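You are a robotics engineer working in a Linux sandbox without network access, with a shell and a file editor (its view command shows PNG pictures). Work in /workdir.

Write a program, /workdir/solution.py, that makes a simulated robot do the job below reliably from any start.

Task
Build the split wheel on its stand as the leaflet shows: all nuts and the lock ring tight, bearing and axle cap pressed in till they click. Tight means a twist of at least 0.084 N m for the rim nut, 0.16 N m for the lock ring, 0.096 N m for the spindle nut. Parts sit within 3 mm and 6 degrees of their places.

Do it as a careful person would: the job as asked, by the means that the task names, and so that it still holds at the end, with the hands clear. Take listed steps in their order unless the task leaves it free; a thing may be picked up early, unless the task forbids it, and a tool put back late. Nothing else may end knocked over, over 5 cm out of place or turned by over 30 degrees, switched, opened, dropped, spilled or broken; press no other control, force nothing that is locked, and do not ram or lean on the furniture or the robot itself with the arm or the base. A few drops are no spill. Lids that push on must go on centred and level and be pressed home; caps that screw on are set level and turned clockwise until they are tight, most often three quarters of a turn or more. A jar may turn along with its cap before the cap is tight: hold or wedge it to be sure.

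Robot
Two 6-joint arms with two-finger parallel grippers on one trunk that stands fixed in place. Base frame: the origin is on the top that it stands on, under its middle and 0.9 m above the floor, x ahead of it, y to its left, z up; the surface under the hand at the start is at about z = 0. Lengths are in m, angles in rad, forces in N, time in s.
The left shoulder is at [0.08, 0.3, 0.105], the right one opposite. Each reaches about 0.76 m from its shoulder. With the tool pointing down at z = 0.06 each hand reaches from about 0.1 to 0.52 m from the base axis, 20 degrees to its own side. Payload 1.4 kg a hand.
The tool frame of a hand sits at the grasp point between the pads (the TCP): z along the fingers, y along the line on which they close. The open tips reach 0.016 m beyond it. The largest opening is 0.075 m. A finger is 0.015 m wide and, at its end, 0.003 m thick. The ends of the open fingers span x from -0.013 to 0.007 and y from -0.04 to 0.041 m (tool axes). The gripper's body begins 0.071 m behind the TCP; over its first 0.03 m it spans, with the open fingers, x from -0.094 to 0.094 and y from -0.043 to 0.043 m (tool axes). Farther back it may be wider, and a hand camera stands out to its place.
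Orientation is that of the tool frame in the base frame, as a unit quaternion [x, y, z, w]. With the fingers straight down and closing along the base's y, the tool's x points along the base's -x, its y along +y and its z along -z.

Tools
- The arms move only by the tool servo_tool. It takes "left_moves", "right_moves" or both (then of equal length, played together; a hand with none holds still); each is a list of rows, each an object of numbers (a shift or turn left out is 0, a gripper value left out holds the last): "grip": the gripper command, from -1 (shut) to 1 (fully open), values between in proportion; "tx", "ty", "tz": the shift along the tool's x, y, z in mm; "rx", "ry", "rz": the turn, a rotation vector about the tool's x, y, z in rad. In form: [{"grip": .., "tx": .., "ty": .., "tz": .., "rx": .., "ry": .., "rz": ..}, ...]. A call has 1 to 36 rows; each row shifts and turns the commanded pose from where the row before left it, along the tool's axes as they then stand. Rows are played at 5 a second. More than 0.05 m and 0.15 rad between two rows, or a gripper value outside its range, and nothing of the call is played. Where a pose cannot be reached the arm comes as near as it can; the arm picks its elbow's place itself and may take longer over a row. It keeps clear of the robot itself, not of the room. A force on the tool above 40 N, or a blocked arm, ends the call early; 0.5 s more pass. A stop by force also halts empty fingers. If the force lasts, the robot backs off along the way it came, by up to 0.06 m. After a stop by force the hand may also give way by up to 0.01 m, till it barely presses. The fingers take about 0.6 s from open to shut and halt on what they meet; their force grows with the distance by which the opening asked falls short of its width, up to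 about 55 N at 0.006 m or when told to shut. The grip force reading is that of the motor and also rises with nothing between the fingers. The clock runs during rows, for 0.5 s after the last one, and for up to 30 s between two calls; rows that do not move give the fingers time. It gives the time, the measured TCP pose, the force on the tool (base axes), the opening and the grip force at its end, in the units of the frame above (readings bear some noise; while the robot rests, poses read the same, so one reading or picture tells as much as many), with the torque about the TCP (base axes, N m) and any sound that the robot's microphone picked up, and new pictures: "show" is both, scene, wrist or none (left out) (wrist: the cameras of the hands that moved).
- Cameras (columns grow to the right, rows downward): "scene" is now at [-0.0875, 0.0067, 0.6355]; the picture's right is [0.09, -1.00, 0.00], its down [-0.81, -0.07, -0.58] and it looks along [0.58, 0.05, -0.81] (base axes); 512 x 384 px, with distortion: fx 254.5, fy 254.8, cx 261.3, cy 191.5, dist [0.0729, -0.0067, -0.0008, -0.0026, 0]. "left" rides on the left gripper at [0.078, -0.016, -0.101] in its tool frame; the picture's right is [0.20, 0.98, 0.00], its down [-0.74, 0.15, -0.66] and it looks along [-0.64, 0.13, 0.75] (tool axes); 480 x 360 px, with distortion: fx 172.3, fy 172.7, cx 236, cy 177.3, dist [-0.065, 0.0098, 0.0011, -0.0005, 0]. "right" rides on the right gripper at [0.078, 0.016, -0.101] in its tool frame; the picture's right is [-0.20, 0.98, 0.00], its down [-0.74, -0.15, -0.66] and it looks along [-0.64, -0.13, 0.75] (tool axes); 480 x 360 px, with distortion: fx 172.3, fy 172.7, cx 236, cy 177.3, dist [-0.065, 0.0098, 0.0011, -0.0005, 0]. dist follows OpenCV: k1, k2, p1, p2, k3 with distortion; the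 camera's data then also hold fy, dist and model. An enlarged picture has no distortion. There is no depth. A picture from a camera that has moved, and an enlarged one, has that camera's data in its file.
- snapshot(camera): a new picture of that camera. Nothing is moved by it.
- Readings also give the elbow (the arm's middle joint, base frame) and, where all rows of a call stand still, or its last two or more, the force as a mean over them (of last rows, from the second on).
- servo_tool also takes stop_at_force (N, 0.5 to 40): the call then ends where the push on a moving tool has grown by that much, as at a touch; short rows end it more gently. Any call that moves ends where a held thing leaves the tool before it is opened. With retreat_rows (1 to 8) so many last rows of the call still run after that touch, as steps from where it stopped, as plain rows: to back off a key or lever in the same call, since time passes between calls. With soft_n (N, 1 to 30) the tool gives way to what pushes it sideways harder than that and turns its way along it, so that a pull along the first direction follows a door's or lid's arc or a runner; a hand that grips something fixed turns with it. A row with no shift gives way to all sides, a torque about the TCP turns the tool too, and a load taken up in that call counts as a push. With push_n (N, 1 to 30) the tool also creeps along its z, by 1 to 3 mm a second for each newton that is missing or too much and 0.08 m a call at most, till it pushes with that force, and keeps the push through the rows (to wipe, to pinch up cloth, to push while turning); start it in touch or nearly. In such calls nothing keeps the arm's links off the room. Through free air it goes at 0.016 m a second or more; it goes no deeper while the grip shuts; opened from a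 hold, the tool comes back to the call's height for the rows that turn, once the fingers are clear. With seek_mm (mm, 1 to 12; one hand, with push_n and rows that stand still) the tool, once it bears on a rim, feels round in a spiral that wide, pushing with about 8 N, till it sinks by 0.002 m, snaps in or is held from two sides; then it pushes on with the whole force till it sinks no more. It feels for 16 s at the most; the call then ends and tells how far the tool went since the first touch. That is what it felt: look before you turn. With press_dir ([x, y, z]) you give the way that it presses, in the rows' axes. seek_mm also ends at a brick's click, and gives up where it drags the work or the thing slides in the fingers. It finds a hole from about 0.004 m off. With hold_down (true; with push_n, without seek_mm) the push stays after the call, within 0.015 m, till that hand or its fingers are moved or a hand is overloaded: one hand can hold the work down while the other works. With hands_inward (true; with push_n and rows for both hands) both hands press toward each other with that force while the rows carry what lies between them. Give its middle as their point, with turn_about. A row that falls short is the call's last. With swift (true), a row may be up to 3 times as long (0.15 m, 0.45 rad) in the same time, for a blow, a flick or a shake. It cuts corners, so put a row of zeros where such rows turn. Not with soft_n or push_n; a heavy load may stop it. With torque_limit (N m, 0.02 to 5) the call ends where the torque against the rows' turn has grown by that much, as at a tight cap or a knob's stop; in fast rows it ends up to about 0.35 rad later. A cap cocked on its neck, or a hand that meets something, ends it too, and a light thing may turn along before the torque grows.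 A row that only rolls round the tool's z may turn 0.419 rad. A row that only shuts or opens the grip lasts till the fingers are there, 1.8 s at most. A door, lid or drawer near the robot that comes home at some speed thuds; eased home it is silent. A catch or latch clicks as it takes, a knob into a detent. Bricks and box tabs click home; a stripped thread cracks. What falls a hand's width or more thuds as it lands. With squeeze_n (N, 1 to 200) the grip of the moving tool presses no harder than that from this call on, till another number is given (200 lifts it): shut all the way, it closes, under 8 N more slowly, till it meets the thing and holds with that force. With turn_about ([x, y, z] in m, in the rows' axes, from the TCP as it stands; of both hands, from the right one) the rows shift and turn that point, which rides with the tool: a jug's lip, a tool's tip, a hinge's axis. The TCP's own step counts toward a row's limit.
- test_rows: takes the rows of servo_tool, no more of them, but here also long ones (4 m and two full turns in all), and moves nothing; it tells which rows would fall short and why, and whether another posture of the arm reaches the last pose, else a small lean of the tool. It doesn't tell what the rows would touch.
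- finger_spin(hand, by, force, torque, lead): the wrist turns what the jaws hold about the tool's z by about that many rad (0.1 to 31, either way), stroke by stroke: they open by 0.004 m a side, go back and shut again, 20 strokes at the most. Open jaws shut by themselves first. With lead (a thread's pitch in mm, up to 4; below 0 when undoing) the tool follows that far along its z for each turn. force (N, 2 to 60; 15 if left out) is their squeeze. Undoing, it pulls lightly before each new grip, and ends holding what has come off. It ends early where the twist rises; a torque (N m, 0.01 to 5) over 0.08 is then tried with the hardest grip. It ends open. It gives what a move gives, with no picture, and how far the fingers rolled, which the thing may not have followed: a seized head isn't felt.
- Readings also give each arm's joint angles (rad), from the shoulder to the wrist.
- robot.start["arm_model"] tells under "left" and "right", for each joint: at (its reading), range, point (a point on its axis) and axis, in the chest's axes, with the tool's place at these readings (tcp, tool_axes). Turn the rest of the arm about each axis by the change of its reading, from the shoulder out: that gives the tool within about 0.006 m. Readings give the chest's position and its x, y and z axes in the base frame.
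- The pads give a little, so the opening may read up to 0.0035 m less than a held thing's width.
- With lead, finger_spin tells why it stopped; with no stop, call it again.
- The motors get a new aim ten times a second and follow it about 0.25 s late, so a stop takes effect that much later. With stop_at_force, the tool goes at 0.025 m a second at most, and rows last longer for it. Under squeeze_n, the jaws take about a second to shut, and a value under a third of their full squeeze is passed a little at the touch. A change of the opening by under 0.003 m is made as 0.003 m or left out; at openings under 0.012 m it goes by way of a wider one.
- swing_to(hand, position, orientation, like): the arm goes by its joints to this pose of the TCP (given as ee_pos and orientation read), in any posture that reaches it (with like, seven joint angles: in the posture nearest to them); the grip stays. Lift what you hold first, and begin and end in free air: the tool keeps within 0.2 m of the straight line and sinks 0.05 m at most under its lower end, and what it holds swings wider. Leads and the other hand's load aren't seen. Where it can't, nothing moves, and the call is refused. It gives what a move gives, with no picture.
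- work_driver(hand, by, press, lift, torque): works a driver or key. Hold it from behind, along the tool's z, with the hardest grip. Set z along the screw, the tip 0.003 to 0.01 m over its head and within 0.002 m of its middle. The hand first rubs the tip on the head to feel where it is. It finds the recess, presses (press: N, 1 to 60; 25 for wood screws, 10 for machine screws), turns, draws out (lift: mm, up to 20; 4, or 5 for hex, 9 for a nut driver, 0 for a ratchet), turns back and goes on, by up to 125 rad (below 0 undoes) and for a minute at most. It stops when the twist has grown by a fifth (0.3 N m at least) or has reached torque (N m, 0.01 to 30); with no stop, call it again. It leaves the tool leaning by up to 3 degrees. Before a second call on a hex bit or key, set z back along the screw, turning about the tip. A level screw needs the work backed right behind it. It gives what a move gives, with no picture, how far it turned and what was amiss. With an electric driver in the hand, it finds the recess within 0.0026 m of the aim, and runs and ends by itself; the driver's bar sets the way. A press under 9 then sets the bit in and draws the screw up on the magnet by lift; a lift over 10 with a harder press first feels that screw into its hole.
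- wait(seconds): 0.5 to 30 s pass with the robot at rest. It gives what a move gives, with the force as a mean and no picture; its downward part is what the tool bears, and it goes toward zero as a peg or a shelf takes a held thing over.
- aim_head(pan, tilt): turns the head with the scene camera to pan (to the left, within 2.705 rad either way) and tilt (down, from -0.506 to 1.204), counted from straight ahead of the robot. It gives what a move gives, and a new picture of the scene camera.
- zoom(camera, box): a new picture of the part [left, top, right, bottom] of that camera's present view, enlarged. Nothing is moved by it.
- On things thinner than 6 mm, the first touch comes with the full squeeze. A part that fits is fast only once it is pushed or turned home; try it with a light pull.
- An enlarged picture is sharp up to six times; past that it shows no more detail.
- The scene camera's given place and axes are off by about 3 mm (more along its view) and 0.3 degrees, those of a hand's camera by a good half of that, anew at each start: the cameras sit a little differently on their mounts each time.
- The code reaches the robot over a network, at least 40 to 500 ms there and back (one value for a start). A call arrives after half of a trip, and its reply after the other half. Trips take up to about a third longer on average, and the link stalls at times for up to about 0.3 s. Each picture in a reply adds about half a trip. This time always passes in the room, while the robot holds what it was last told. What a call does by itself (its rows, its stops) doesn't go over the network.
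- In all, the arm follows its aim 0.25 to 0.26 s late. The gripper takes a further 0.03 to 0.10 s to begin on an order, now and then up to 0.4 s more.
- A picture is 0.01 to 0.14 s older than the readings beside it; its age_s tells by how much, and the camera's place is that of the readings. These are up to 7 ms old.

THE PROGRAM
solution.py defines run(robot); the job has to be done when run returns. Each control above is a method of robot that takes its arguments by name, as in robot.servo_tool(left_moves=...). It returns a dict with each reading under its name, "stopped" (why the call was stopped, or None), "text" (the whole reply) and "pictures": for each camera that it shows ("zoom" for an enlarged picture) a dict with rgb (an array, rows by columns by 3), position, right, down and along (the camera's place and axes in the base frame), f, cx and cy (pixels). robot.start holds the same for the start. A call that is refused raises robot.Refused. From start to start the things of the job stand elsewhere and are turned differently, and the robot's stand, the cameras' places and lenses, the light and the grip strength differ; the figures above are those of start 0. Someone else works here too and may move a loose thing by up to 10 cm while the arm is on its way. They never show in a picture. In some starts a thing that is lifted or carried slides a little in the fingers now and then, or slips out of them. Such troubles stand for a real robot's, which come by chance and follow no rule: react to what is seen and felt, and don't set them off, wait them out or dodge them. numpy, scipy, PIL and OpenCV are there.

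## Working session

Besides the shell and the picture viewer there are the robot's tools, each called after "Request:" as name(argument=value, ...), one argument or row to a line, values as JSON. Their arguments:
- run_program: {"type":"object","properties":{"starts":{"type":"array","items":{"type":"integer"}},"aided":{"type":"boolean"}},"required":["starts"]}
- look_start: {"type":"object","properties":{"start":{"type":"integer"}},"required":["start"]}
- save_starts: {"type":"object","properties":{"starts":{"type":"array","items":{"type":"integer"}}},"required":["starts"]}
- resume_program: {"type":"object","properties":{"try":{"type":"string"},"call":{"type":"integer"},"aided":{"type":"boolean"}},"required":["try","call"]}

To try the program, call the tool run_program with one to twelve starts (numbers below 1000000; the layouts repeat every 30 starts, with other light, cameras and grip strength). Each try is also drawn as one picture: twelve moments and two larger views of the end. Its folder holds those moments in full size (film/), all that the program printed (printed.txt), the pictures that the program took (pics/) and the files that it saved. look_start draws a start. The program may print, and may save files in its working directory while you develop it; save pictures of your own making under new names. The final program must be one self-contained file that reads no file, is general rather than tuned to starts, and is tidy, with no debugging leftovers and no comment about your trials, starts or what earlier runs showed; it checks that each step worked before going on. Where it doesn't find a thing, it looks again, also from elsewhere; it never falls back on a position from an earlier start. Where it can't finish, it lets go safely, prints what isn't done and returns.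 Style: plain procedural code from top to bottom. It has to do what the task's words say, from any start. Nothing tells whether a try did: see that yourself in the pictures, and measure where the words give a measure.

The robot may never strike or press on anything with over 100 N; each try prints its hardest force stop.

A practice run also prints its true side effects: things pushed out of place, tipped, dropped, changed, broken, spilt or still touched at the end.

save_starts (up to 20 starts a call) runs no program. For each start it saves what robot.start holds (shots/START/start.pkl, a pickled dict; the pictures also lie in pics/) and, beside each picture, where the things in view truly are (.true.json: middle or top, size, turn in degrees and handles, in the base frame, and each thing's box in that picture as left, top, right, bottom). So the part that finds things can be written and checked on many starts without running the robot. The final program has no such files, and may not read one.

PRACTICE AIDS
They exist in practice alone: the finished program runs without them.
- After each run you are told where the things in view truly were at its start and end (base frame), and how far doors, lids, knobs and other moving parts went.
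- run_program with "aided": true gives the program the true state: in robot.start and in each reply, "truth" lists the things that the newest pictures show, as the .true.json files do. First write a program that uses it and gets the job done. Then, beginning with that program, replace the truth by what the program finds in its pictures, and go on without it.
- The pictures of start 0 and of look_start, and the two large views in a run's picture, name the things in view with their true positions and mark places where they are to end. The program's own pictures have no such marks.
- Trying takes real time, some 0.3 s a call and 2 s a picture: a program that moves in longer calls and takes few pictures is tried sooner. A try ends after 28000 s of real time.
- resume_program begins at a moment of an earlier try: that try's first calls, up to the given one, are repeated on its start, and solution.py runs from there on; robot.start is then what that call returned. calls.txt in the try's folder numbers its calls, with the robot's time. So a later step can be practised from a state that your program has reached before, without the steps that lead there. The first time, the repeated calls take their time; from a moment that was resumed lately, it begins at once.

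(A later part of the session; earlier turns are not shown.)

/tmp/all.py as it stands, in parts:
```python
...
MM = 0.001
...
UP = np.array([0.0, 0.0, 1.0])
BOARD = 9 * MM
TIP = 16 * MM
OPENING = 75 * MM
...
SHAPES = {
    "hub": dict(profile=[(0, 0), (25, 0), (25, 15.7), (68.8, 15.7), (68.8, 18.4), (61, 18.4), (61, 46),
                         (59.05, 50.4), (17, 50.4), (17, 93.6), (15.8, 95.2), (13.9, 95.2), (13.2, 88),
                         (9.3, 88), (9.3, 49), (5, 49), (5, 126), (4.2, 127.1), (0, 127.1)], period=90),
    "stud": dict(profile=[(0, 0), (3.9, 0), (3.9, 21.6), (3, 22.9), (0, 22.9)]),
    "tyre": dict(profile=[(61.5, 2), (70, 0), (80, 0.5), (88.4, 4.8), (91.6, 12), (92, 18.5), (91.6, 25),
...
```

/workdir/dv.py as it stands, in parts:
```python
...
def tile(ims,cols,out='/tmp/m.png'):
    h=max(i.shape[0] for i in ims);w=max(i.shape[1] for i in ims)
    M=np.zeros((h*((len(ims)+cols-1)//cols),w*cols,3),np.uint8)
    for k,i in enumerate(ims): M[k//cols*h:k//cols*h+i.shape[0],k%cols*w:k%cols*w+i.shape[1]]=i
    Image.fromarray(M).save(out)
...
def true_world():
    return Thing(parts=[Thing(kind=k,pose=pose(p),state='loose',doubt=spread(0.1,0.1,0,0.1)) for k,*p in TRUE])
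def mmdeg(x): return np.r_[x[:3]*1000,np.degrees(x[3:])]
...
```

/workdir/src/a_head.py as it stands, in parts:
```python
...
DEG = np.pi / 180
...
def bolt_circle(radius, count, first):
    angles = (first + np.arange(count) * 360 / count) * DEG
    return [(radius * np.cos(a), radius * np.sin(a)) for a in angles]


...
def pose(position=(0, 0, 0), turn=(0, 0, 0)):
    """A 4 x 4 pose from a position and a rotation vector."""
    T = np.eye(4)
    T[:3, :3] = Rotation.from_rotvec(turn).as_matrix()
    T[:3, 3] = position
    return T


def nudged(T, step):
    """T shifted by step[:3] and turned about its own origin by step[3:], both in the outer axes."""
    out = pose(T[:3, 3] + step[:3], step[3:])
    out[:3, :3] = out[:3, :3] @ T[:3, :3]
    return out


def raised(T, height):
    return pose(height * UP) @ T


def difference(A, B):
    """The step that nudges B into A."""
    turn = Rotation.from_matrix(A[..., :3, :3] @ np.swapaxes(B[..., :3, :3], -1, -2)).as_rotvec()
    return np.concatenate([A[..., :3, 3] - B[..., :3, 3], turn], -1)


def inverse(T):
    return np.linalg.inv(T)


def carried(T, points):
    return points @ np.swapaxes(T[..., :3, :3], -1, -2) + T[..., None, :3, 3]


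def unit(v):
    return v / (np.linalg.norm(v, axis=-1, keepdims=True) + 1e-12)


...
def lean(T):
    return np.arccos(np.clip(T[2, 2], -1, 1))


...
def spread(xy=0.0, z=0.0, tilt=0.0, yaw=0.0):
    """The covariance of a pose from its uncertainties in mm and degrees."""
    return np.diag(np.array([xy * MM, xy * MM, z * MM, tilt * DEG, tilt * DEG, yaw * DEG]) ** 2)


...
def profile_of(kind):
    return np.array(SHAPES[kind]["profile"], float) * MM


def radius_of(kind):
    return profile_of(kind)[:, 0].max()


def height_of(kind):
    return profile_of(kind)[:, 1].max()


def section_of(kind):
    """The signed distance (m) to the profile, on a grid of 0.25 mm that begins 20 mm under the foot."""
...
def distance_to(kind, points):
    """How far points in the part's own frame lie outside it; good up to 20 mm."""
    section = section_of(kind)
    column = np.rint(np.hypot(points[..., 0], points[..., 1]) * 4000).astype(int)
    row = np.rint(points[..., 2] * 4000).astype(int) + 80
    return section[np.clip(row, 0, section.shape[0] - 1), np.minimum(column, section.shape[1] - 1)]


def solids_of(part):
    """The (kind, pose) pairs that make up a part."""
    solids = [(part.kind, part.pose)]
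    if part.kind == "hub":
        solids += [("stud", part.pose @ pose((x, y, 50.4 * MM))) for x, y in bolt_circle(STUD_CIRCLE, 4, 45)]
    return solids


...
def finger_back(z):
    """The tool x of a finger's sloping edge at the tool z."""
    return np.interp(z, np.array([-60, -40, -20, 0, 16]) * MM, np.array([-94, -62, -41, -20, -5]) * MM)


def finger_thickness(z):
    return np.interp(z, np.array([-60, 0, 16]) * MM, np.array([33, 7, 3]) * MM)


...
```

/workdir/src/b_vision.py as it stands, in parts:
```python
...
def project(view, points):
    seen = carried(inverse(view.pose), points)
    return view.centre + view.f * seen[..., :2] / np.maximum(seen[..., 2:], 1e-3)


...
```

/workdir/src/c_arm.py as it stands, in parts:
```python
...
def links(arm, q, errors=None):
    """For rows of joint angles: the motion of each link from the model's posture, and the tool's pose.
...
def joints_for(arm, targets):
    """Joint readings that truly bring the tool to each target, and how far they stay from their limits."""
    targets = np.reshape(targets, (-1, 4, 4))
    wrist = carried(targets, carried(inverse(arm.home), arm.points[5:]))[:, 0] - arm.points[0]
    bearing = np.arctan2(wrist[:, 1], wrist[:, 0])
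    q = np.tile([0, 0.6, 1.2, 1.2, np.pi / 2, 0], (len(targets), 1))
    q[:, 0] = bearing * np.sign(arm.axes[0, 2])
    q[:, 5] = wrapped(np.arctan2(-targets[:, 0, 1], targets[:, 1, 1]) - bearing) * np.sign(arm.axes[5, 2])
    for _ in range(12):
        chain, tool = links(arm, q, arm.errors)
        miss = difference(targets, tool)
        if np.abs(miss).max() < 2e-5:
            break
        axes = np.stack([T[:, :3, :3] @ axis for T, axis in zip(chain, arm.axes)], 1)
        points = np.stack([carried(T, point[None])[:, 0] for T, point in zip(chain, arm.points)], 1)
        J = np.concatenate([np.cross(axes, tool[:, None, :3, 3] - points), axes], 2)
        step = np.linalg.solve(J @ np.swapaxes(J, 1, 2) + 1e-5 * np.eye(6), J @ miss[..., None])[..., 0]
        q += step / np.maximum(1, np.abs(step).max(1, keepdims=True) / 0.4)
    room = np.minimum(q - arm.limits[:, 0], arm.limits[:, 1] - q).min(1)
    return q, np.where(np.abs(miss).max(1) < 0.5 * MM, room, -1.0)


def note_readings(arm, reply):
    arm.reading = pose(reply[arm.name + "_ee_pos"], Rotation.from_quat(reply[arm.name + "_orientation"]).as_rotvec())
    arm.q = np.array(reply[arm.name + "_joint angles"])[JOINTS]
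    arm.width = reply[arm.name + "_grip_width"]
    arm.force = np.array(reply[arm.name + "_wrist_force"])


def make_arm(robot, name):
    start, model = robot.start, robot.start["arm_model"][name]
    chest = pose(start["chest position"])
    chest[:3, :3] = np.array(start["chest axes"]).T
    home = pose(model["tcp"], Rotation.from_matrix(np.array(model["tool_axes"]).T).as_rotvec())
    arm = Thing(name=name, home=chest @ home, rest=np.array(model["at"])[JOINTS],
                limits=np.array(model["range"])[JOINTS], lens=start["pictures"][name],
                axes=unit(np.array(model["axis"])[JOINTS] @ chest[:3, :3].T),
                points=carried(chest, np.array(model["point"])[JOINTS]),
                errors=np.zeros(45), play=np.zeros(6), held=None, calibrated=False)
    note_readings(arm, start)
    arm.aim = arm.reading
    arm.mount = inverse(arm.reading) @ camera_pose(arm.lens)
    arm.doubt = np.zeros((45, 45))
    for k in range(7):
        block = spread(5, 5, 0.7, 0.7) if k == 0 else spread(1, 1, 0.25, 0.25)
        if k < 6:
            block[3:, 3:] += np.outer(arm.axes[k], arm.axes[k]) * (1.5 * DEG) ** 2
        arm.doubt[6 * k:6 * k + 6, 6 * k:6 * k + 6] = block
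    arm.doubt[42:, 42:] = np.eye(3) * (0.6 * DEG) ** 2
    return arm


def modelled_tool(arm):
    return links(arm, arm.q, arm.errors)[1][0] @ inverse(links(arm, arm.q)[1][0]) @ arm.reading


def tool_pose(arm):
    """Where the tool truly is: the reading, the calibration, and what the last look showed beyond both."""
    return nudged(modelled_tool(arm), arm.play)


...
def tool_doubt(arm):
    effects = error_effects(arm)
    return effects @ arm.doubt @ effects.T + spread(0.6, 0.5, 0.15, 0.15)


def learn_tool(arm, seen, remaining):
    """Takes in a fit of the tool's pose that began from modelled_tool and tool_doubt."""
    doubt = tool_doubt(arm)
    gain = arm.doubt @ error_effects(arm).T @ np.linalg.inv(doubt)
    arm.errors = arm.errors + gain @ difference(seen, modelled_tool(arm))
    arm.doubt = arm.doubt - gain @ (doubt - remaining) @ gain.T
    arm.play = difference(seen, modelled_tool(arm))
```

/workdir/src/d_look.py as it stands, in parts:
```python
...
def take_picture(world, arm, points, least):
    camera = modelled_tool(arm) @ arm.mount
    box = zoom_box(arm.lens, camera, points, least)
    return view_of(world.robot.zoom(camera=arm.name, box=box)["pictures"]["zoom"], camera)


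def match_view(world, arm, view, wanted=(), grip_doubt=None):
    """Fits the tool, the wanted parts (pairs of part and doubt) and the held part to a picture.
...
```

View /tmp/m1.png

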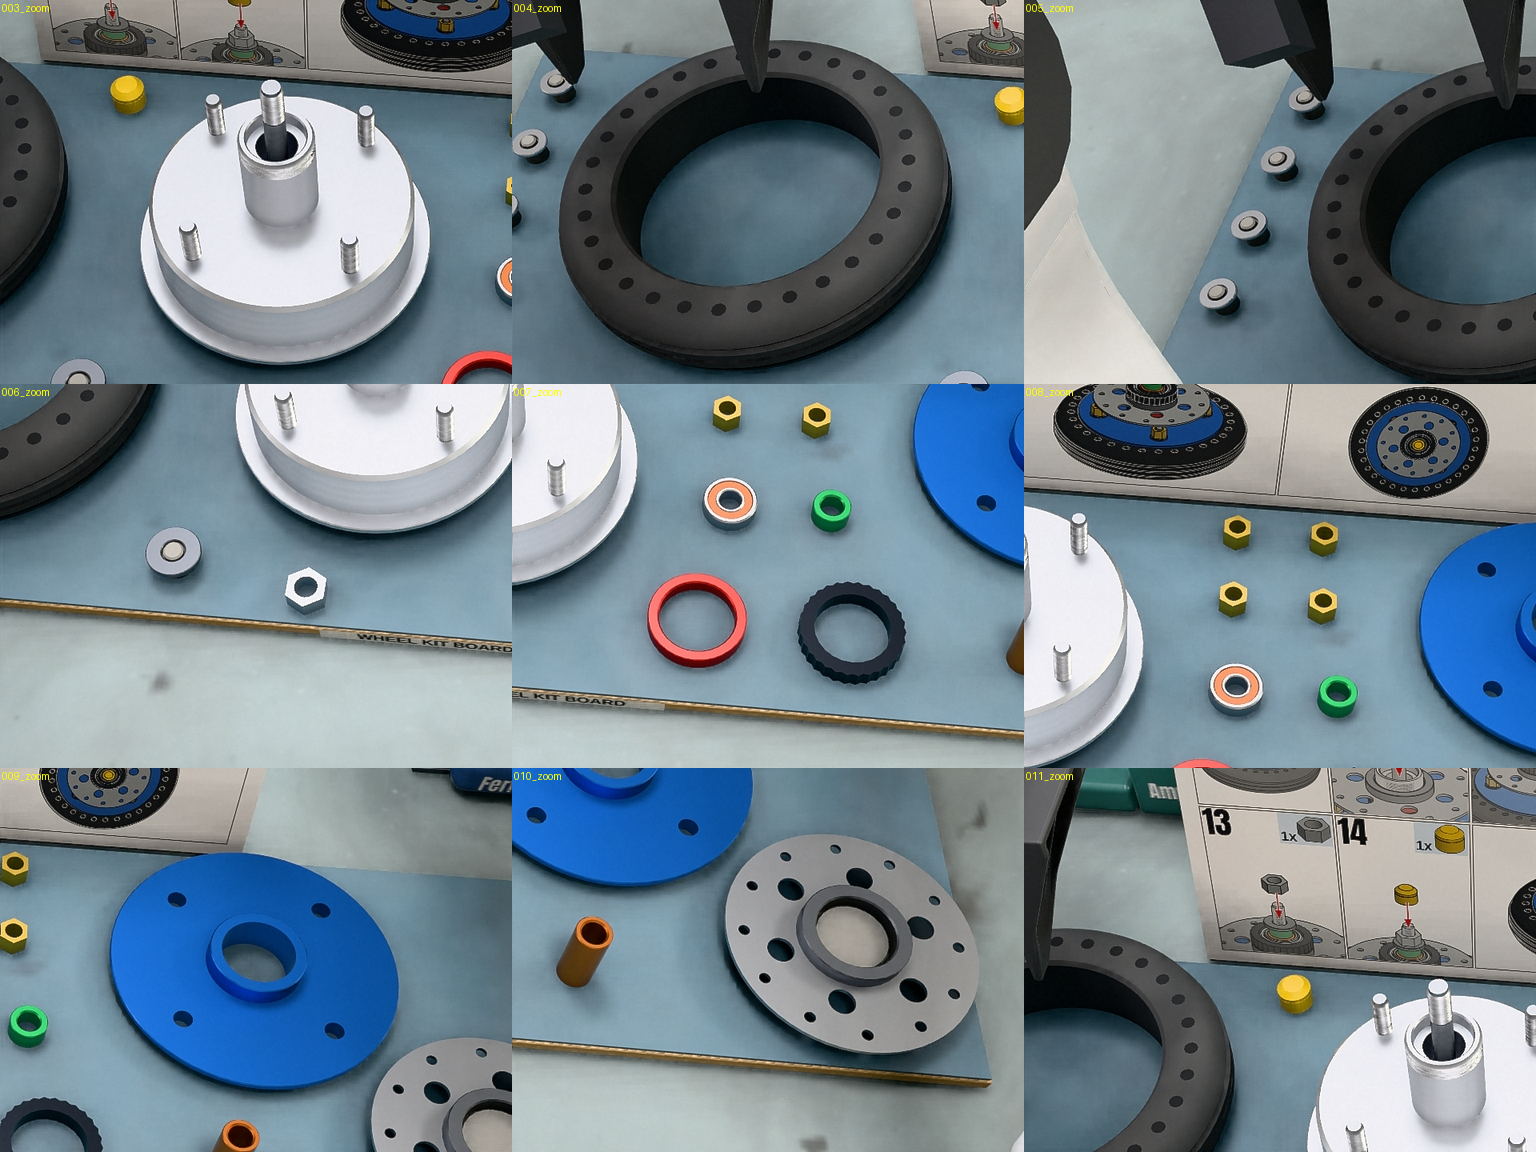

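View /tmp/m2.png

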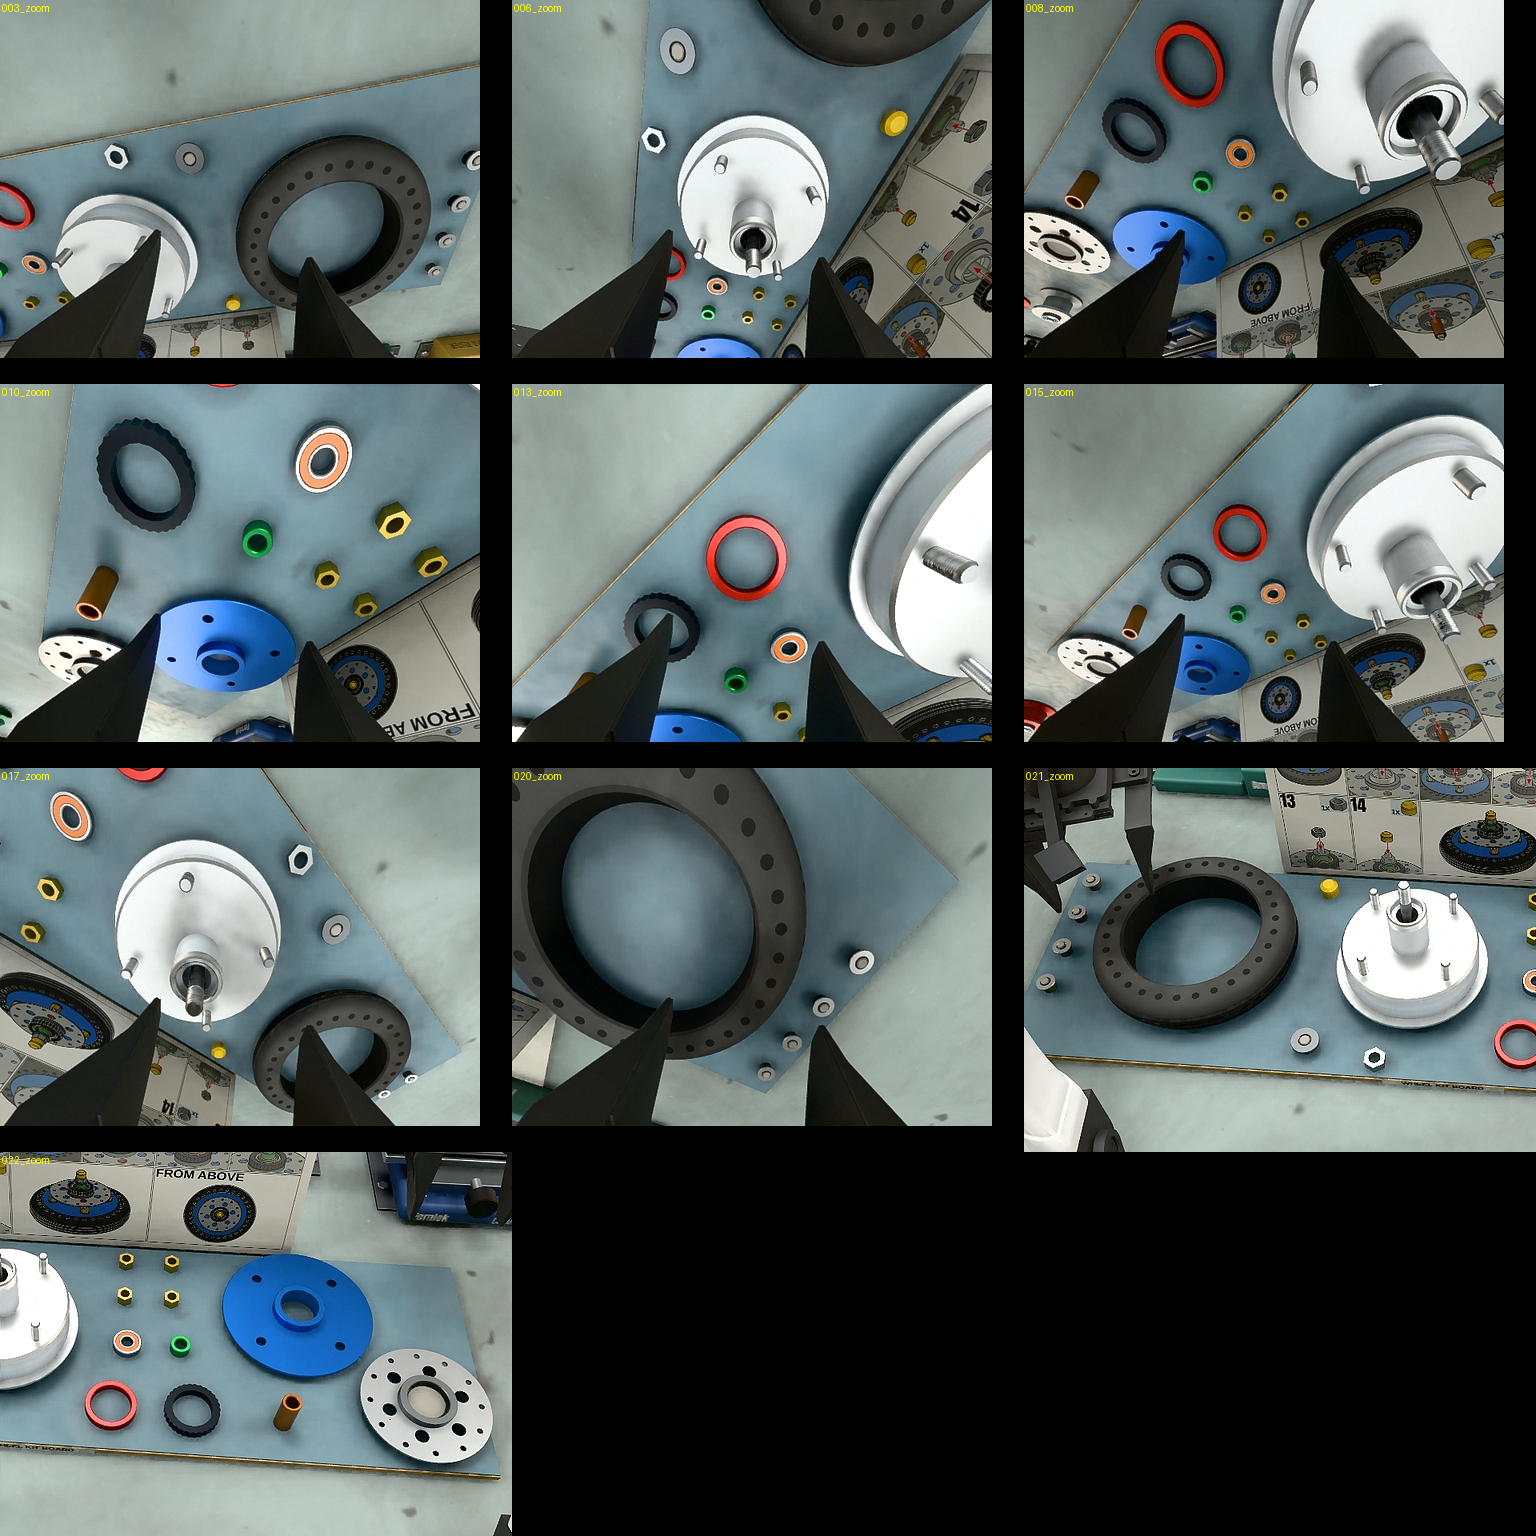

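```bash
cd /workdir && python3 -c "
from PIL import Image
import numpy as np
ims=[np.array(Image.open(f'runs/008_start0/pics/{k}_zoom.png').convert('RGB')) for k in ('002','004','006','012','013')]
ims=[(255*(i/255.)**0.5).astype(np.uint8) for i in ims]
exec(open('dv.py').read())
tile(ims,3)
import pickle
L=pickle.load(open('runs/008_start0/log.pkl','rb'))
for r in L:
    if 'left_grip_width' in r: print(r['left_grip_width'])
    else: p=r['pictures']['zoom'];print(p['f'],p['cx'],p['cy'],p['along'])
"

```

```text
0.0749
0.0749
575.5 225.6 264.8 [ 0.63  0.13 -0.76]
0.0261
575.5 225.6 264.8 [ 0.63  0.13 -0.76]
0.0
575.5 225.6 264.8 [ 0.63  0.13 -0.76]
0.0261
0.0261
0.0261
780.1 259.3 205.3 [ 0.58  0.05 -0.81]
1532.6 -2.8 266.9 [ 0.58  0.05 -0.81]
```

View /tmp/m.png

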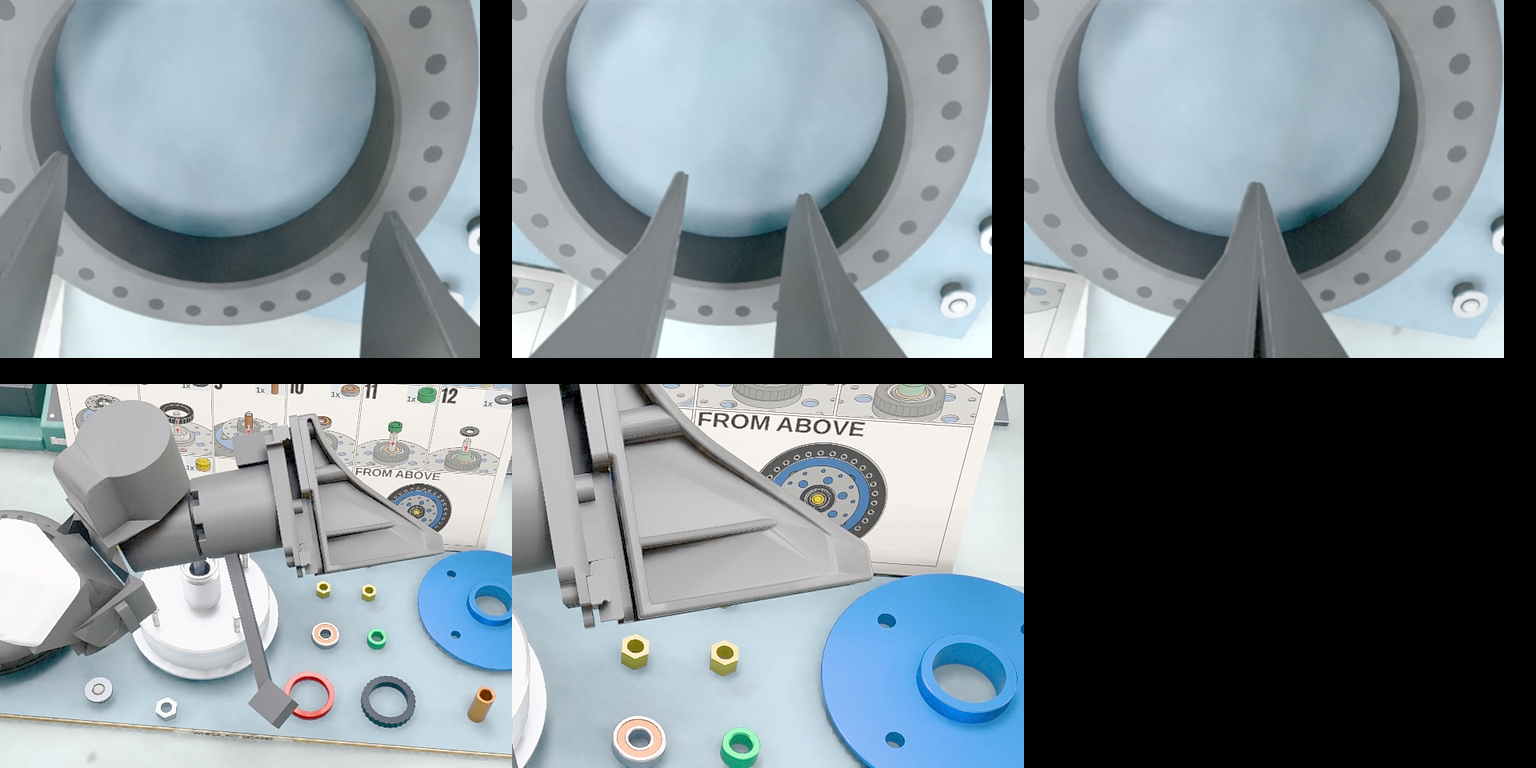

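```bash
cd /workdir && python3 - <<'EOF'
import re
s=open('src/a_head.py').read()
s=s.replace('''    """How far points in the part's own frame lie outside it; good up to 20 mm."""
    section = section_of(kind)
    column = np.rint(np.hypot(points[..., 0], points[..., 1]) * 4000).astype(int)
    row = np.rint(points[..., 2] * 4000).astype(int) + 80
    return section[np.clip(row, 0, section.shape[0] - 1), np.minimum(column, section.shape[1] - 1)]
''','''    """How far points in the part's own frame lie outside it."""
    section = section_of(kind)
    cells = np.rint(np.stack([points[..., 2] * 4000 + 80, np.hypot(points[..., 0], points[..., 1]) * 4000], -1))
    inside = np.clip(cells, 0, np.array(section.shape) - 1).astype(int)
    return section[inside[..., 0], inside[..., 1]] + np.abs(cells - inside).max(-1) / 4000
''')
open('src/a_head.py','w').write(s)
s=open('src/c_arm.py').read()
s=s.replace('''errors=np.zeros(45), play=np.zeros(6), held=None, calibrated=False)''','''errors=np.zeros(45), play=np.zeros(6), lead=np.zeros(6), held=None, grip=None, calibrated=False)''')
s=s.replace('''        block = spread(5, 5, 0.7, 0.7) if k == 0 else spread(1, 1, 0.25, 0.25)
        if k < 6:
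            block[3:, 3:] += np.outer(arm.axes[k], arm.axes[k]) * (1.5 * DEG) ** 2''','''        block = spread(7, 5, 0.7, 0.7) if k == 0 else spread(1, 1, 0.25, 0.25)
        if k < 6:
            block[3:, 3:] += np.outer(arm.axes[k], arm.axes[k]) * (1.8 * DEG) ** 2''')
open('src/c_arm.py','w').write(s)
EOF
cat > /tmp/t1.py <<'EOF'
exec(open('/workdir/dv.py').read())
L=pickle.load(open('/workdir/runs/007_start1/log.pkl','rb'))
start=pickle.load(open('/workdir/shots/1/start.pkl','rb'))
robot=Thing(start=start)
for name in ('left','right'):
    arm=make_arm(robot,name)
    for e in L:
        r=e[1]
        if 'left_ee_pos' not in r: continue
        note_readings(arm,r)
        T=links(arm,arm.q)[1][0]
        t=time.time();q,room=joints_for(arm,arm.reading)
        print(name,e[0],mmdeg(difference(arm.reading,T)),arm.q,np.abs(q[0]-arm.q).max().round(4),room,round(time.time()-t,3))
        if name=='right': break
    print(arm.axes,arm.points)
import json
print({k:round(pickle.load(open(f'/workdir/shots/{k}/start.pkl','rb'))['pictures']['scene']['f'],2) for k in range(20)})
EOF
python3 /tmp/t1.py
```

```text
left s [ 0.13  0.16 -0.02 -0.07 -0.14  0.11] [0.01 0.08 1.77 1.29 1.57 0.01] 0.0022 [0.25] 0.005
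left swing [-0.33  0.41 -0.39 -0.07  0.15  0.17] [0.01 0.05 1.64 1.45 1.57 0.01] 0.0026 [0.08] 0.004
left move [ 0.24  0.16 -0.11 -0.09 -0.01  0.01] [ 0.46 -0.04  1.71  1.47  1.57  0.06] 0.0019 [0.07] 0.004
left move [-0.11  0.22 -0.33  0.11  0.09  0.04] [ 0.78  0.29  1.32  1.51  1.57 -0.71] 0.0013 [0.02] 0.002
left move [-0.2  -0.22 -0.13 -0.   -0.01 -0.15] [ 0.9   0.3   1.32  1.17  1.57 -0.01] 0.0018 [0.36] 0.002
left move [ 0.1  -0.1   0.01  0.04 -0.    0.1 ] [ 1.02  0.63  1.09  1.07  1.51 -0.16] 0.0022 [0.46] 0.002
left move [-0.03  0.1  -0.08  0.03 -0.03  0.03] [1.03 0.68 1.13 1.33 1.57 0.13] 0.0011 [0.21] 0.001
left move [ 0.09 -0.25  0.23  0.03 -0.06 -0.08] [1.03 0.2  1.44 1.21 1.61 0.13] 0.0022 [0.32] 0.002
left move [-0.34  0.19 -0.38  0.05  0.08  0.02] [0.57 0.24 1.4  1.5  1.57 1.07] 0.0021 [0.03] 0.002
left move [ 0.01  0.02  0.13  0.01 -0.09  0.06] [-0.24  0.15  1.76  1.23  1.57  0.06] 0.0014 [0.31] 0.002
[[ 0.    0.   -1.  ]
 [ 0.01  1.    0.  ]
 [ 0.01  1.    0.  ]
 [ 0.01  1.    0.  ]
 [ 1.   -0.01 -0.01]
 [ 0.01  0.01  1.  ]] [[0.06 0.3  0.06]
 [0.08 0.3  0.11]
 [0.1  0.3  0.37]
 [0.35 0.3  0.36]
 [0.39 0.3  0.28]
 [0.35 0.3  0.25]]
right s [ 0.02  0.01  0.02  0.03 -0.03  0.12] [0.01 0.46 1.28 1.43 1.57 0.01] 0.0021 [0.11] 0.002
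[[ 0.    0.    1.  ]
 [-0.01  1.    0.  ]
 [-0.01  1.    0.  ]
 [-0.01  1.    0.  ]
 [-1.   -0.01  0.03]
 [-0.03  0.   -1.  ]] [[ 0.06 -0.3   0.06]
 [ 0.08 -0.3   0.11]
 [ 0.2  -0.3   0.34]
 [ 0.45 -0.3   0.36]
 [ 0.49 -0.3   0.28]
 [ 0.45 -0.3   0.25]]
{0: 254.5, 1: 219.5, 2: 217.9, 3: 213.0, 4: 194.9, 5: 206.7, 6: 206.9, 7: 235.1, 8: 207.9, 9: 193.5, 10: 185.2, 11: 240.7, 12: 200.6, 13: 196.0, 14: 199.0, 15: 206.4, 16: 207.2, 17: 198.5, 18: 216.7, 19: 244.1}
```

```bash
cd /workdir && cat > src/e_move.py <<'EOF'


# ---------------------------------------------------------------- keeping clear of things

def hand_points(width):
    """Points on the fingers and the palm, in the tool frame."""
    points = [(x, y, -68 * MM) for x in np.arange(-94, 15, 9) * MM for y in np.arange(-45, 46, 9) * MM]
    for z in np.array([16, 12, 8, 3, -3, -10, -18, -26, -34, -42, -51, -60]) * MM:
        for x in np.linspace(finger_back(z), 7 * MM, int((7 * MM - finger_back(z)) / (7 * MM)) + 2):
            points += [(x, side * (width / 2 + t), z) for side in (1, -1) for t in (0, finger_thickness(z))]
    return np.array(points)


def surface_points(kind):
    count = int(np.clip(radius_of(kind) / MM * 0.8, 8, 60))
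    return np.array([(x, y, z) for r, z in profile_of(kind) for x, y in bolt_circle(r, count, 0)])


def arm_balls(arm, chain, tool):
    """Centres and radii of balls that hold the camera, the wrist and the forearm."""
    stalk = np.linspace(arm.mount[:3, 3], np.array([-20, 0, -115]) * MM, 7)
    wrist = np.array([(-44, 0, z) for z in (-100, -130, -160, -185)]) * MM
    centres = [carried(tool, np.vstack([stalk, wrist])), carried(chain[3], arm.points[4:5]),
               carried(chain[2], np.linspace(arm.points[2], arm.points[3], 5))]
    return np.concatenate(centres, 1), np.array([17] + [9] * 6 + [33] * 4 + [46] * 6) * MM


def leaflet_distance(world, points):
    beyond = np.abs(carried(inverse(world.leaflet.pose), points)) - world.leaflet.size / 2
    return np.linalg.norm(np.maximum(beyond, 0), axis=-1) + np.minimum(beyond.max(-1), 0)


def part_distance(parts, points, radii=0.0):
    """For each row of points, the distance of the nearest to any of the parts, up to 30 mm."""
    radii = np.broadcast_to(radii, points.shape[:2])
    gaps = np.full(points.shape[:2], 30 * MM)
    for kind, T in (solid for part in parts for solid in solids_of(part)):
        reach = radius_of(kind) + height_of(kind) * np.sin(lean(T)) + 30 * MM + radii
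        near = (np.abs(points[..., 0] - T[0, 3]) < reach) & (np.abs(points[..., 1] - T[1, 3]) < reach)
        gaps[near] = np.minimum(gaps[near], distance_to(kind, carried(inverse(T), points[near])) - radii[near])
    return gaps.min(1)


def clearance(world, arm, q, width, ignore=(), load=None):
    """How far the arm stays from everything, for rows of joint angles. load: held points in the tool frame."""
    chain, tool = links(arm, q, arm.errors)
    hand = hand_points(width) if load is None else np.vstack([hand_points(width), load])
    balls, radii = arm_balls(arm, chain, tool)
    points, radii = np.concatenate([carried(tool, hand), balls], 1), np.r_[np.zeros(len(hand)), radii]
    parts = [p for p in world.parts if p.state != "lost" and p is not arm.held and all(p is not i for i in ignore)]
    fixed = np.minimum.reduce([points[..., 2] - BOARD, leaflet_distance(world, points) - 3 * MM,
                               np.hypot(points[..., 0], points[..., 1]) - 80 * MM]) - radii
    return np.minimum(fixed.min(1), part_distance(parts, points, radii))


# ---------------------------------------------------------------- moving

def play(world, arm, aims, opening=None, **options):
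    """Commands the poses, a row each. Returns whether all rows were played."""
    for first in range(0, len(aims), 36):
        batch, rows = aims[first:first + 36], []
        for before, after in zip([arm.aim] + batch, batch):
            step = difference(inverse(before) @ after, np.eye(4)) / [MM, MM, MM, 1, 1, 1]
            rows.append(dict(zip(("tx", "ty", "tz", "rx", "ry", "rz"), step.tolist())))
        if opening is not None:
            rows[0]["grip"] = float(np.clip(2 * opening / OPENING - 1, -1, 1))
        reply = world.robot.servo_tool(**{arm.name + "_moves": rows}, **options)
        note_readings(arm, reply)
        arm.aim, arm.said = batch[-1], reply["text"]
        if reply["stopped"] or "out of reach" in reply["text"]:
            arm.aim, arm.lead = arm.reading, np.zeros(6)
            return False
    return True


def set_fingers(world, arm, opening, **options):
    play(world, arm, [arm.aim], opening, **options)


def move(world, arm, target, pace=10 * MM, opening=None, **options):
    """Takes the tool along a straight line to a true pose, at so much a row."""
    target = nudged(target, -arm.play)
    reading = links(arm, joints_for(arm, target)[0])[1][0]
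    step = difference(nudged(reading, arm.lead), arm.aim)
    count = int(max(np.linalg.norm(step[:3]) / pace, np.linalg.norm(step[3:]) / 0.1)) + 1
    return play(world, arm, [nudged(arm.aim, step * (k + 1) / count) for k in range(count)], opening, **options)


def trim(arm):
    """Notes how far the command must lead the tool; for use in free air."""
    arm.lead = difference(arm.aim, arm.reading)


def within_reach(arm, T):
    """Joint angles for the pose, leaned outward about the TCP as far as the wrist needs; or None."""
    across = unit(np.cross(T[:3, 3] - arm.points[0], UP))
    q, room = joints_for(arm, [nudged(T, np.r_[0, 0, 0, across * angle]) for angle in np.arange(0, 50, 4) * DEG])
    return q[np.argmax(room > 0.05)] if (room > 0.05).any() else None


def lengths_along(arm, q):
    """The distance covered up to each row of joint angles, with 0.1 rad of turning counted as 25 mm."""
    tools = links(arm, q)[1]
    steps = difference(tools[1:], tools[:-1])
    return np.r_[0, np.cumsum(np.maximum(np.linalg.norm(steps[:, :3], axis=1), 0.25 * np.linalg.norm(steps[:, 3:], axis=1)))]


def resampled(q, lengths, at):
    return np.stack([np.interp(at, lengths, column) for column in q.T], 1)


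def find_route(world, arm, target, width):
    """The shortest of some arches to the target that keeps clear, as joint angles and distances; or None."""
    here, (end, room) = tool_pose(arm), joints_for(arm, target)
    if room[0] < 0.01:
        return None
    load = carried(arm.grip, surface_points(arm.held.kind)) if arm.held else None
    routes = []
    for height in np.arange(0.03, 0.28, 0.03):
        for rise, pull in ((1, 0), (0.5, 0), (1, 0.05), (1, 0.1)):
            stops = [arm.q]
            for T in (here, target):
                inward = pull * unit((arm.points[0] - T[:3, 3]) * [1, 1, 0])
                over = nudged(T, np.r_[inward + UP * max(height - T[2, 3], 0), 0, 0, 0])
                stops += [within_reach(arm, raised(T, rise * min(max(height - T[2, 3], 0), 0.06))), within_reach(arm, over)]
            stops = stops[:3] + stops[:2:-1] + [end[0]]
            if all(q is not None for q in stops):
                q = np.vstack([np.linspace(a, b, 12) for a, b in zip(stops, stops[1:])])
                routes.append((q, lengths_along(arm, q)))
    first, last = clearance(world, arm, np.array([arm.q, end[0]]), width, load=load)
    for q, lengths in sorted(routes, key=lambda route: route[1][-1]):
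        at = np.linspace(0, lengths[-1], int(lengths[-1] / (12 * MM)) + 2)
        needed = np.minimum.reduce([first + 0.25 * at - 2 * MM, last + 0.25 * at[::-1] - 2 * MM,
                                    np.full(len(at), (16 if arm.calibrated else 28) * MM)])
        if (clearance(world, arm, resampled(q, lengths, at), width, load=load) > needed).all():
            return q, lengths
    return None


def travel(world, arm, target, opening=None):
    """Takes the tool through free air to a true pose. Returns whether it got there."""
    route = find_route(world, arm, target, max(arm.width, opening or 0))
    if route is None:
        return False
    q, lengths = route
    count = int(np.pi / 2 * lengths[-1] / ((24 if arm.held else 32) * MM)) + 2
    at = lengths[-1] * (1 - np.cos(np.linspace(0, np.pi, count + 1)[1:])) / 2
    arrived = play(world, arm, [nudged(T, arm.lead) for T in links(arm, resampled(q, lengths, at))[1]], opening)
    arm.aim, arm.lead, arm.play = arm.reading, np.zeros(6), np.zeros(6)
    return arrived
EOF
cat > /tmp/t2.py <<'EOF'
exec(open('/workdir/dv.py').read())
start=pickle.load(open('/workdir/shots/1/start.pkl','rb'))
robot=Thing(start=start)
world=true_world();world.robot=robot
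world.leaflet=Thing(pose=pose((0.428+0.15*np.tan(12*DEG),0.029,0.15),(0,12*DEG,0)),size=np.array([0.004,0.42,0.307]))
arm=make_arm(robot,'left');arm.calibrated=True
def down(p,yaw,pitch=0): return pose(p,(0,0,yaw))@pose(turn=(0,np.pi-pitch,0))
for p,yaw,pitch in [((0.244,-0.01,0.05),-1.0,0),((0.4,-0.06,0.06),-1.0,0.4),((0.3,0.42,0.06),0.3,0)]:
    t=time.time()
    r=find_route(world,arm,down(p,yaw,pitch),0.05)
    print(time.time()-t, None if r is None else (r[1][-1],links(arm,r[0][::11])[1][:,:3,3].round(3).tolist()))
EOF
python3 /tmp/t2.py
```

```text
1.539302110671997 (np.float64(0.4933298949246964), [[0.308, 0.297, 0.117], [0.308, 0.297, 0.15], [0.262, 0.297, 0.15], [0.252, 0.082, 0.154], [0.237, 0.001, 0.122], [0.245, -0.011, 0.072]])
2.199658155441284 None
0.9349849224090576 (np.float64(0.15828397604254796), [[0.308, 0.297, 0.117], [0.308, 0.297, 0.117], [0.308, 0.297, 0.117], [0.306, 0.398, 0.095], [0.3, 0.42, 0.079], [0.3, 0.42, 0.065]])
```

```bash
cd /workdir && python3 - <<'EOF'
s=open('src/e_move.py').read()
old=s[s.index("    routes = []\n"):s.index("    first, last = clearance(")]
new='''    routes = []
    for height in np.arange(0.03, 0.28, 0.025):
        rises = [max(height - T[2, 3], 0) * UP for T in (here, target)]
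        shifts = [[part * rise + pull * unit((arm.points[0] - T[:3, 3]) * [1, 1, 0])
                   for part, pull in ((0.5, 0), (1, 0), (1, 0.05), (1, 0.1))] for T, rise in zip((here, target), rises)]
        up, down = ([within_reach(arm, pose(shift) @ T) for shift in its] for T, its in zip((here, target), shifts))
        for k in range(1, 4):
            stops = [arm.q, up[0], up[k], down[k], down[0], end[0]]
            if all(q is not None for q in stops):
                q = np.vstack([np.linspace(a, b, 12) for a, b in zip(stops, stops[1:])])
                routes.append((q, lengths_along(arm, q)))
'''
s=s.replace(old,new)
open('src/e_move.py','w').write(s)
s=open('src/c_arm.py').read()
s=s.replace("for _ in range(12):\n        chain, tool = links(arm, q, arm.errors)","for _ in range(9):\n        chain, tool = links(arm, q, arm.errors)")
open('src/c_arm.py','w').write(s)
EOF
cat >> src/d_look.py <<'EOF'


def box_about(T, radius, height):
    return carried(T, np.array([(x, y, z) for x, y in bolt_circle(radius, 8, 0) for z in (0, height)]))


def look(world, arm, part=None, doubt=None, about=None, grip_doubt=None):
    """Looks at a part, at the held part and about further points. Takes in what matched and returns the fit."""
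    margin = 12 * MM + 2 * np.sqrt(np.trace(tool_doubt(arm)[:2, :2]))
    points = [] if about is None else [about]
    if part:
        points.append(box_about(part.pose, radius_of(part.kind) + margin, height_of(part.kind)))
    if arm.held:
        points.append(box_about(tool_pose(arm) @ arm.grip, radius_of(arm.held.kind) + 4 * MM, height_of(arm.held.kind)))
    view = take_picture(world, arm, np.vstack(points), 100)
    fit = match_view(world, arm, view, [(part, doubt)] if part else [], grip_doubt)
    if fit.match > 0.45:
        learn_tool(arm, fit.tool.pose, fit.tool.left)
    fit.part = fit.of.get(id(part))
    fit.seen = bool(part) and fit.part.count > 15 and fit.part.match > 0.55
    if fit.seen:
        part.pose = nudged(fit.part.pose, difference(tool_pose(arm), fit.tool.pose) * [1, 1, 1, 0, 0, 0])
    fit.holding = bool(arm.held) and fit.grip.count > 15 and fit.grip.match > 0.55
    if fit.holding:
        arm.grip = fit.grip.pose
    return fit


def fingertip_pixel(view, tip, root):
    """The end of the dark finger that points from root to about tip, in pixels."""
    light = view.rgb.max(2)
    pixels = np.stack(np.indices(light.shape)[::-1], -1)
    near = np.linalg.norm(pixels - tip, axis=-1) < 1.5 * np.linalg.norm(tip - root)
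    dark = near & (light < np.percentile(light[near], [3, 60]).mean())
    labels = cv2.connectedComponents(dark.astype(np.uint8))[1]
    finger = pixels[labels == np.argmax(np.bincount(labels[dark], minlength=1))]
    ahead = finger @ unit(tip - root)
    return finger[ahead > ahead.max() - 3].mean(0)


def calibrate_mount(world, arm):
    """Finds where the hand's camera truly sits, from its view of the two fingertips. Returns whether it could."""
    tips, roots = (np.array([(7 * MM, side * (arm.width / 2 + out), z) for side in (1, -1)])
                   for out, z in ((1.3 * MM, TIP), (2.5 * MM, 2 * MM)))
    view = take_picture(world, arm, carried(modelled_tool(arm), np.vstack([tips * 1.3, roots * [1, 1.3, -5]])), 100)
    view.pose = arm.mount
    pixels = np.array([fingertip_pixel(view, *pair) for pair in zip(project(view, tips), project(view, roots))])
    rays = np.c_[(pixels - view.centre) / view.f, [1, 1]] @ arm.mount[:3, :3].T
    depths = np.linalg.lstsq(rays.T * [1, -1], tips[0] - tips[1], rcond=None)[0]
    eyes = tips - depths[:, None] * rays
    if np.linalg.norm(eyes[0] - eyes[1]) > 1.2 * MM or np.linalg.norm(eyes.mean(0) - arm.mount[:3, 3]) > 8 * MM:
        return False
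    arm.mount = pose(eyes.mean(0) - arm.mount[:3, 3]) @ arm.mount
    return True
EOF
cat > src/g_plan.py <<'EOF'


# ---------------------------------------------------------------- choosing grasps

# tips: how far over the part's foot the fingertips grip; across: the width there; squeeze in N;
# aside: the grip's distance from the part's axis. Lengths in mm.
GRASPS = {
    "tyre": dict(tips=20, across=30.5, squeeze=200, aside=76.7),
    "outer rim": dict(tips=10.8, across=46, squeeze=200),
    "rim washer": dict(tips=-2.5, across=17, squeeze=25),
    "rim nut": dict(tips=3, across=13, squeeze=25),
    "disc spacer": dict(tips=2.2, across=44.6, squeeze=25),
    "brake rotor": dict(tips=4.3, across=47.4, squeeze=200),
    "lock ring": dict(tips=2.5, across=47.5, squeeze=30),
    "spacer tube": dict(tips=29, across=15.8, squeeze=25),
    "hub bearing": dict(tips=3, across=25.6, squeeze=30),
    "axle spacer": dict(tips=3, across=17.8, squeeze=25),
    "wide washer": dict(tips=-2.5, across=25, squeeze=25),
    "spindle nut": dict(tips=2.5, across=17, squeeze=25),
    "axle cap": dict(tips=4, across=17, squeeze=30),
}
YAWS = np.arange(24) * 15 * DEG


def about_z(angle):
    return pose(turn=(0, 0, angle))


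def grasp_pose(kind, yaw, pitch, side=1):
    """The tool's pose in the part's frame. With a pitch the fingers point away from the camera's side."""
    T = pose(turn=(0, np.pi - pitch, 0))
    corners = carried(T, np.array([(7, 0, 16), (-5, 0, 16), (0, 0, 13)]) * MM)
    T[:3, 3] = (-corners[2, 0], side * GRASPS[kind].get("aside", 0) * MM, GRASPS[kind]["tips"] * MM - corners[:2, 2].min())
    return about_z(yaw) @ T


def approach_opening(kind):
    return min(GRASPS[kind]["across"] * MM + 14 * MM, OPENING)


def pose_costs(world, arm, poses, rise, width, ignore):
    """What it costs to come down by rise to each of the tool poses; infinite where that can't be done."""
    costs = np.zeros(len(poses))
    for height in (0, 4 * MM, rise / 2, rise):
        open_to = np.isfinite(costs)
        if not open_to.any():
            break
        q, room = joints_for(arm, raised(poses[open_to], height))
        gap = np.full(len(q), -1.0)
        if (room > 0.03).any():
            gap[room > 0.03] = clearance(world, arm, q[room > 0.03], width, ignore)
        cost = np.exp(-np.maximum(room, 0) / 0.08) + 0.05 * q[:, 5] ** 2 + (height > 0) * 6 * np.exp(-gap.clip(0) / (2.5 * MM))
        costs[open_to] += np.where(gap > (2 * MM if height else -0.3 * MM), cost, np.inf)
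    return costs


def plan_carry(world, part, place, arms):
    """The best arm, grasp and final pose of the part to bring it to a place; or None.

    A place has a pose, the period in which it may be turned, the rise from which it is entered, how far
    over the pose the part is let go, and the angle through which the upright tool must be free to turn.
    """
    kind, best = part.kind, None
    flats = np.arange(24) % 4 == 0 if SHAPES[kind].get("hexagon") else np.ones(24, bool)
    turns = np.arange(0, 24, round(place.period / 15))
    for pitch in np.array([0] if place.sweep else [0, 10, 18, 26, 34]) * DEG:
        for arm in arms:
            for side in (1, -1) if "aside" in GRASPS[kind] else (1,):
                grasps = np.array([grasp_pose(kind, yaw, pitch, side) for yaw in YAWS])
                take = pose_costs(world, arm, part.pose @ grasps, 22 * MM, approach_opening(kind), [part])
                if not np.isfinite(take[flats]).any():
                    continue
                put = pose_costs(world, arm, raised(place.pose, place.drop) @ grasps, place.rise - place.drop,
                                 GRASPS[kind]["across"] * MM + 7 * MM, [part])
                put = np.max([np.roll(put, k) for k in range(round(place.sweep / 15) + 1)], 0)
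                costs = np.where(flats, take, np.inf)[:, None] + put[(np.arange(24)[:, None] + turns) % 24]
                i, k = np.unravel_index(np.argmin(costs), costs.shape)
                cost = costs[i, k] + 4 * pitch + (not arm.calibrated)
                if cost < (best.cost if best else np.inf):
                    best = Thing(cost=cost, arm=arm, grasp=grasps[i], goal=place.pose @ about_z(YAWS[turns[k]]), pitch=pitch)
    return best
EOF
cat > /tmp/t3.py <<'EOF'
exec(open('/workdir/dv.py').read())
start=pickle.load(open('/workdir/shots/1/start.pkl','rb'))
robot=Thing(start=start)
world=true_world();world.robot=robot;world.hub=world.parts[0]
world.leaflet=Thing(pose=pose((0.428+0.15*np.tan(12*DEG),0.029,0.15),(0,12*DEG,0)),size=np.array([0.004,0.42,0.307]))
arms=[make_arm(robot,n) for n in('left','right')]
for a in arms:a.calibrated=True
def P(seat,top,xy=(0,0),period=15,drop=0,sweep=0): return Thing(pose=world.hub.pose@pose((*xy,seat*MM)),rise=(top+6-seat)*MM,period=period,drop=drop*MM,sweep=sweep)
studs=bolt_circle(.05,4,45)
SW=int(sys.argv[1])
seq=[('tyre',P(18.4,127,drop=13)),('outer rim',P(50.4,127,period=90))]+[('rim washer',P(59.4,73.3,s,drop=3.5)) for s in studs]+[('rim nut',P(61.4,73.3,s,sweep=SW)) for s in studs]+[('disc spacer',P(69.4,127)),('brake rotor',P(77.4,127)),('lock ring',P(86.4,127,sweep=SW)),('spacer tube',P(49,127,drop=18.5)),('hub bearing',P(87,127,drop=6)),('axle spacer',P(95,127)),('wide washer',P(105,127)),('spindle nut',P(108,127,sweep=SW)),('axle cap',P(117,127))]
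for kind,pl in seq:
    part=[p for p in world.parts if p.kind==kind and p.state=='loose'][0]
    t=time.time();b=plan_carry(world,part,pl,arms)
    if b is None: print(kind,part.pose[:2,3],'none')
    else:
        qa,ra=joints_for(b.arm,part.pose@b.grasp);qb,rb=joints_for(b.arm,raised(b.goal,pl.rise)@b.grasp)
        yw=lambda T: round(np.degrees(np.arctan2(-T[0,1],T[1,1])))
        print(f'{kind:12s}',part.pose[:2,3],b.arm.name,'cost %.1f pitch %d'%(b.cost,round(b.pitch/DEG)),'yaw',yw(part.pose@b.grasp),qa[0,[3,5]],'->',yw(b.goal@b.grasp),qb[0,[3,5]],(b.goal@b.grasp)[:2,3],'%.1fs'%(time.time()-t))
    part.pose=pl.pose;part.state='fitted'
EOF
python3 /tmp/t3.py 90
```

```text
tyre         [0.32 0.29] left cost 1.7 pitch 10 yaw 15 [ 0.84 -0.01] -> -15 [1.39 0.18] [0.33 0.17] 1.3s
outer rim    [ 0.35 -0.18] left cost 2.0 pitch 26 yaw -45 [0.97 0.23] -> -45 [ 1.03 -0.1 ] [0.31 0.1 ] 0.9s
rim washer   [0.27 0.42] left cost 1.5 pitch 0 yaw 30 [0.94 0.  ] -> -45 [ 1.31 -0.22] [0.35 0.13] 0.7s
rim washer   [0.31 0.42] left cost 1.7 pitch 0 yaw 30 [0.97 0.06] -> 45 [1.23 1.3 ] [0.28 0.13] 0.7s
rim washer   [0.35 0.42] left cost 1.5 pitch 0 yaw 30 [1.02 0.11] -> -45 [1.3  0.05] [0.28 0.06] 0.7s
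rim washer   [0.39 0.42] left cost 1.8 pitch 0 yaw 15 [ 1.08 -0.08] -> -90 [ 1.37 -0.79] [0.35 0.06] 0.6s
rim nut [ 0.36 -0.02] none
rim nut [ 0.36 -0.06] none
rim nut [ 0.4  -0.02] none
rim nut [ 0.4  -0.06] none
disc spacer  [ 0.24 -0.01] left cost 1.8 pitch 10 yaw -105 [ 0.9  -0.77] -> -45 [ 1.33 -0.09] [0.31 0.09] 0.8s
brake rotor  [ 0.26 -0.28] right cost 1.9 pitch 18 yaw 0 [0.74 0.11] -> 60 [ 1.48 -0.05] [0.31 0.09] 0.4s
lock ring [ 0.24 -0.08] none
spacer tube  [ 0.24 -0.16] left cost 2.3 pitch 18 yaw -75 [ 1.03 -0.11] -> -45 [ 1.27 -0.1 ] [0.31 0.09] 0.7s
hub bearing  [ 0.31 -0.02] left cost 2.9 pitch 0 yaw -90 [ 1.18 -0.6 ] -> 45 [1.49 1.34] [0.31 0.09] 0.4s
axle spacer  [ 0.31 -0.07] left cost 2.0 pitch 10 yaw -60 [ 1.04 -0.06] -> -45 [ 1.33 -0.09] [0.31 0.09] 0.9s
wide washer  [0.23 0.18] left cost 2.0 pitch 18 yaw -45 [ 0.7  -0.16] -> -45 [ 1.14 -0.1 ] [0.31 0.09] 0.4s
spindle nut [0.22 0.11] none
axle cap [0.4  0.19] none
```

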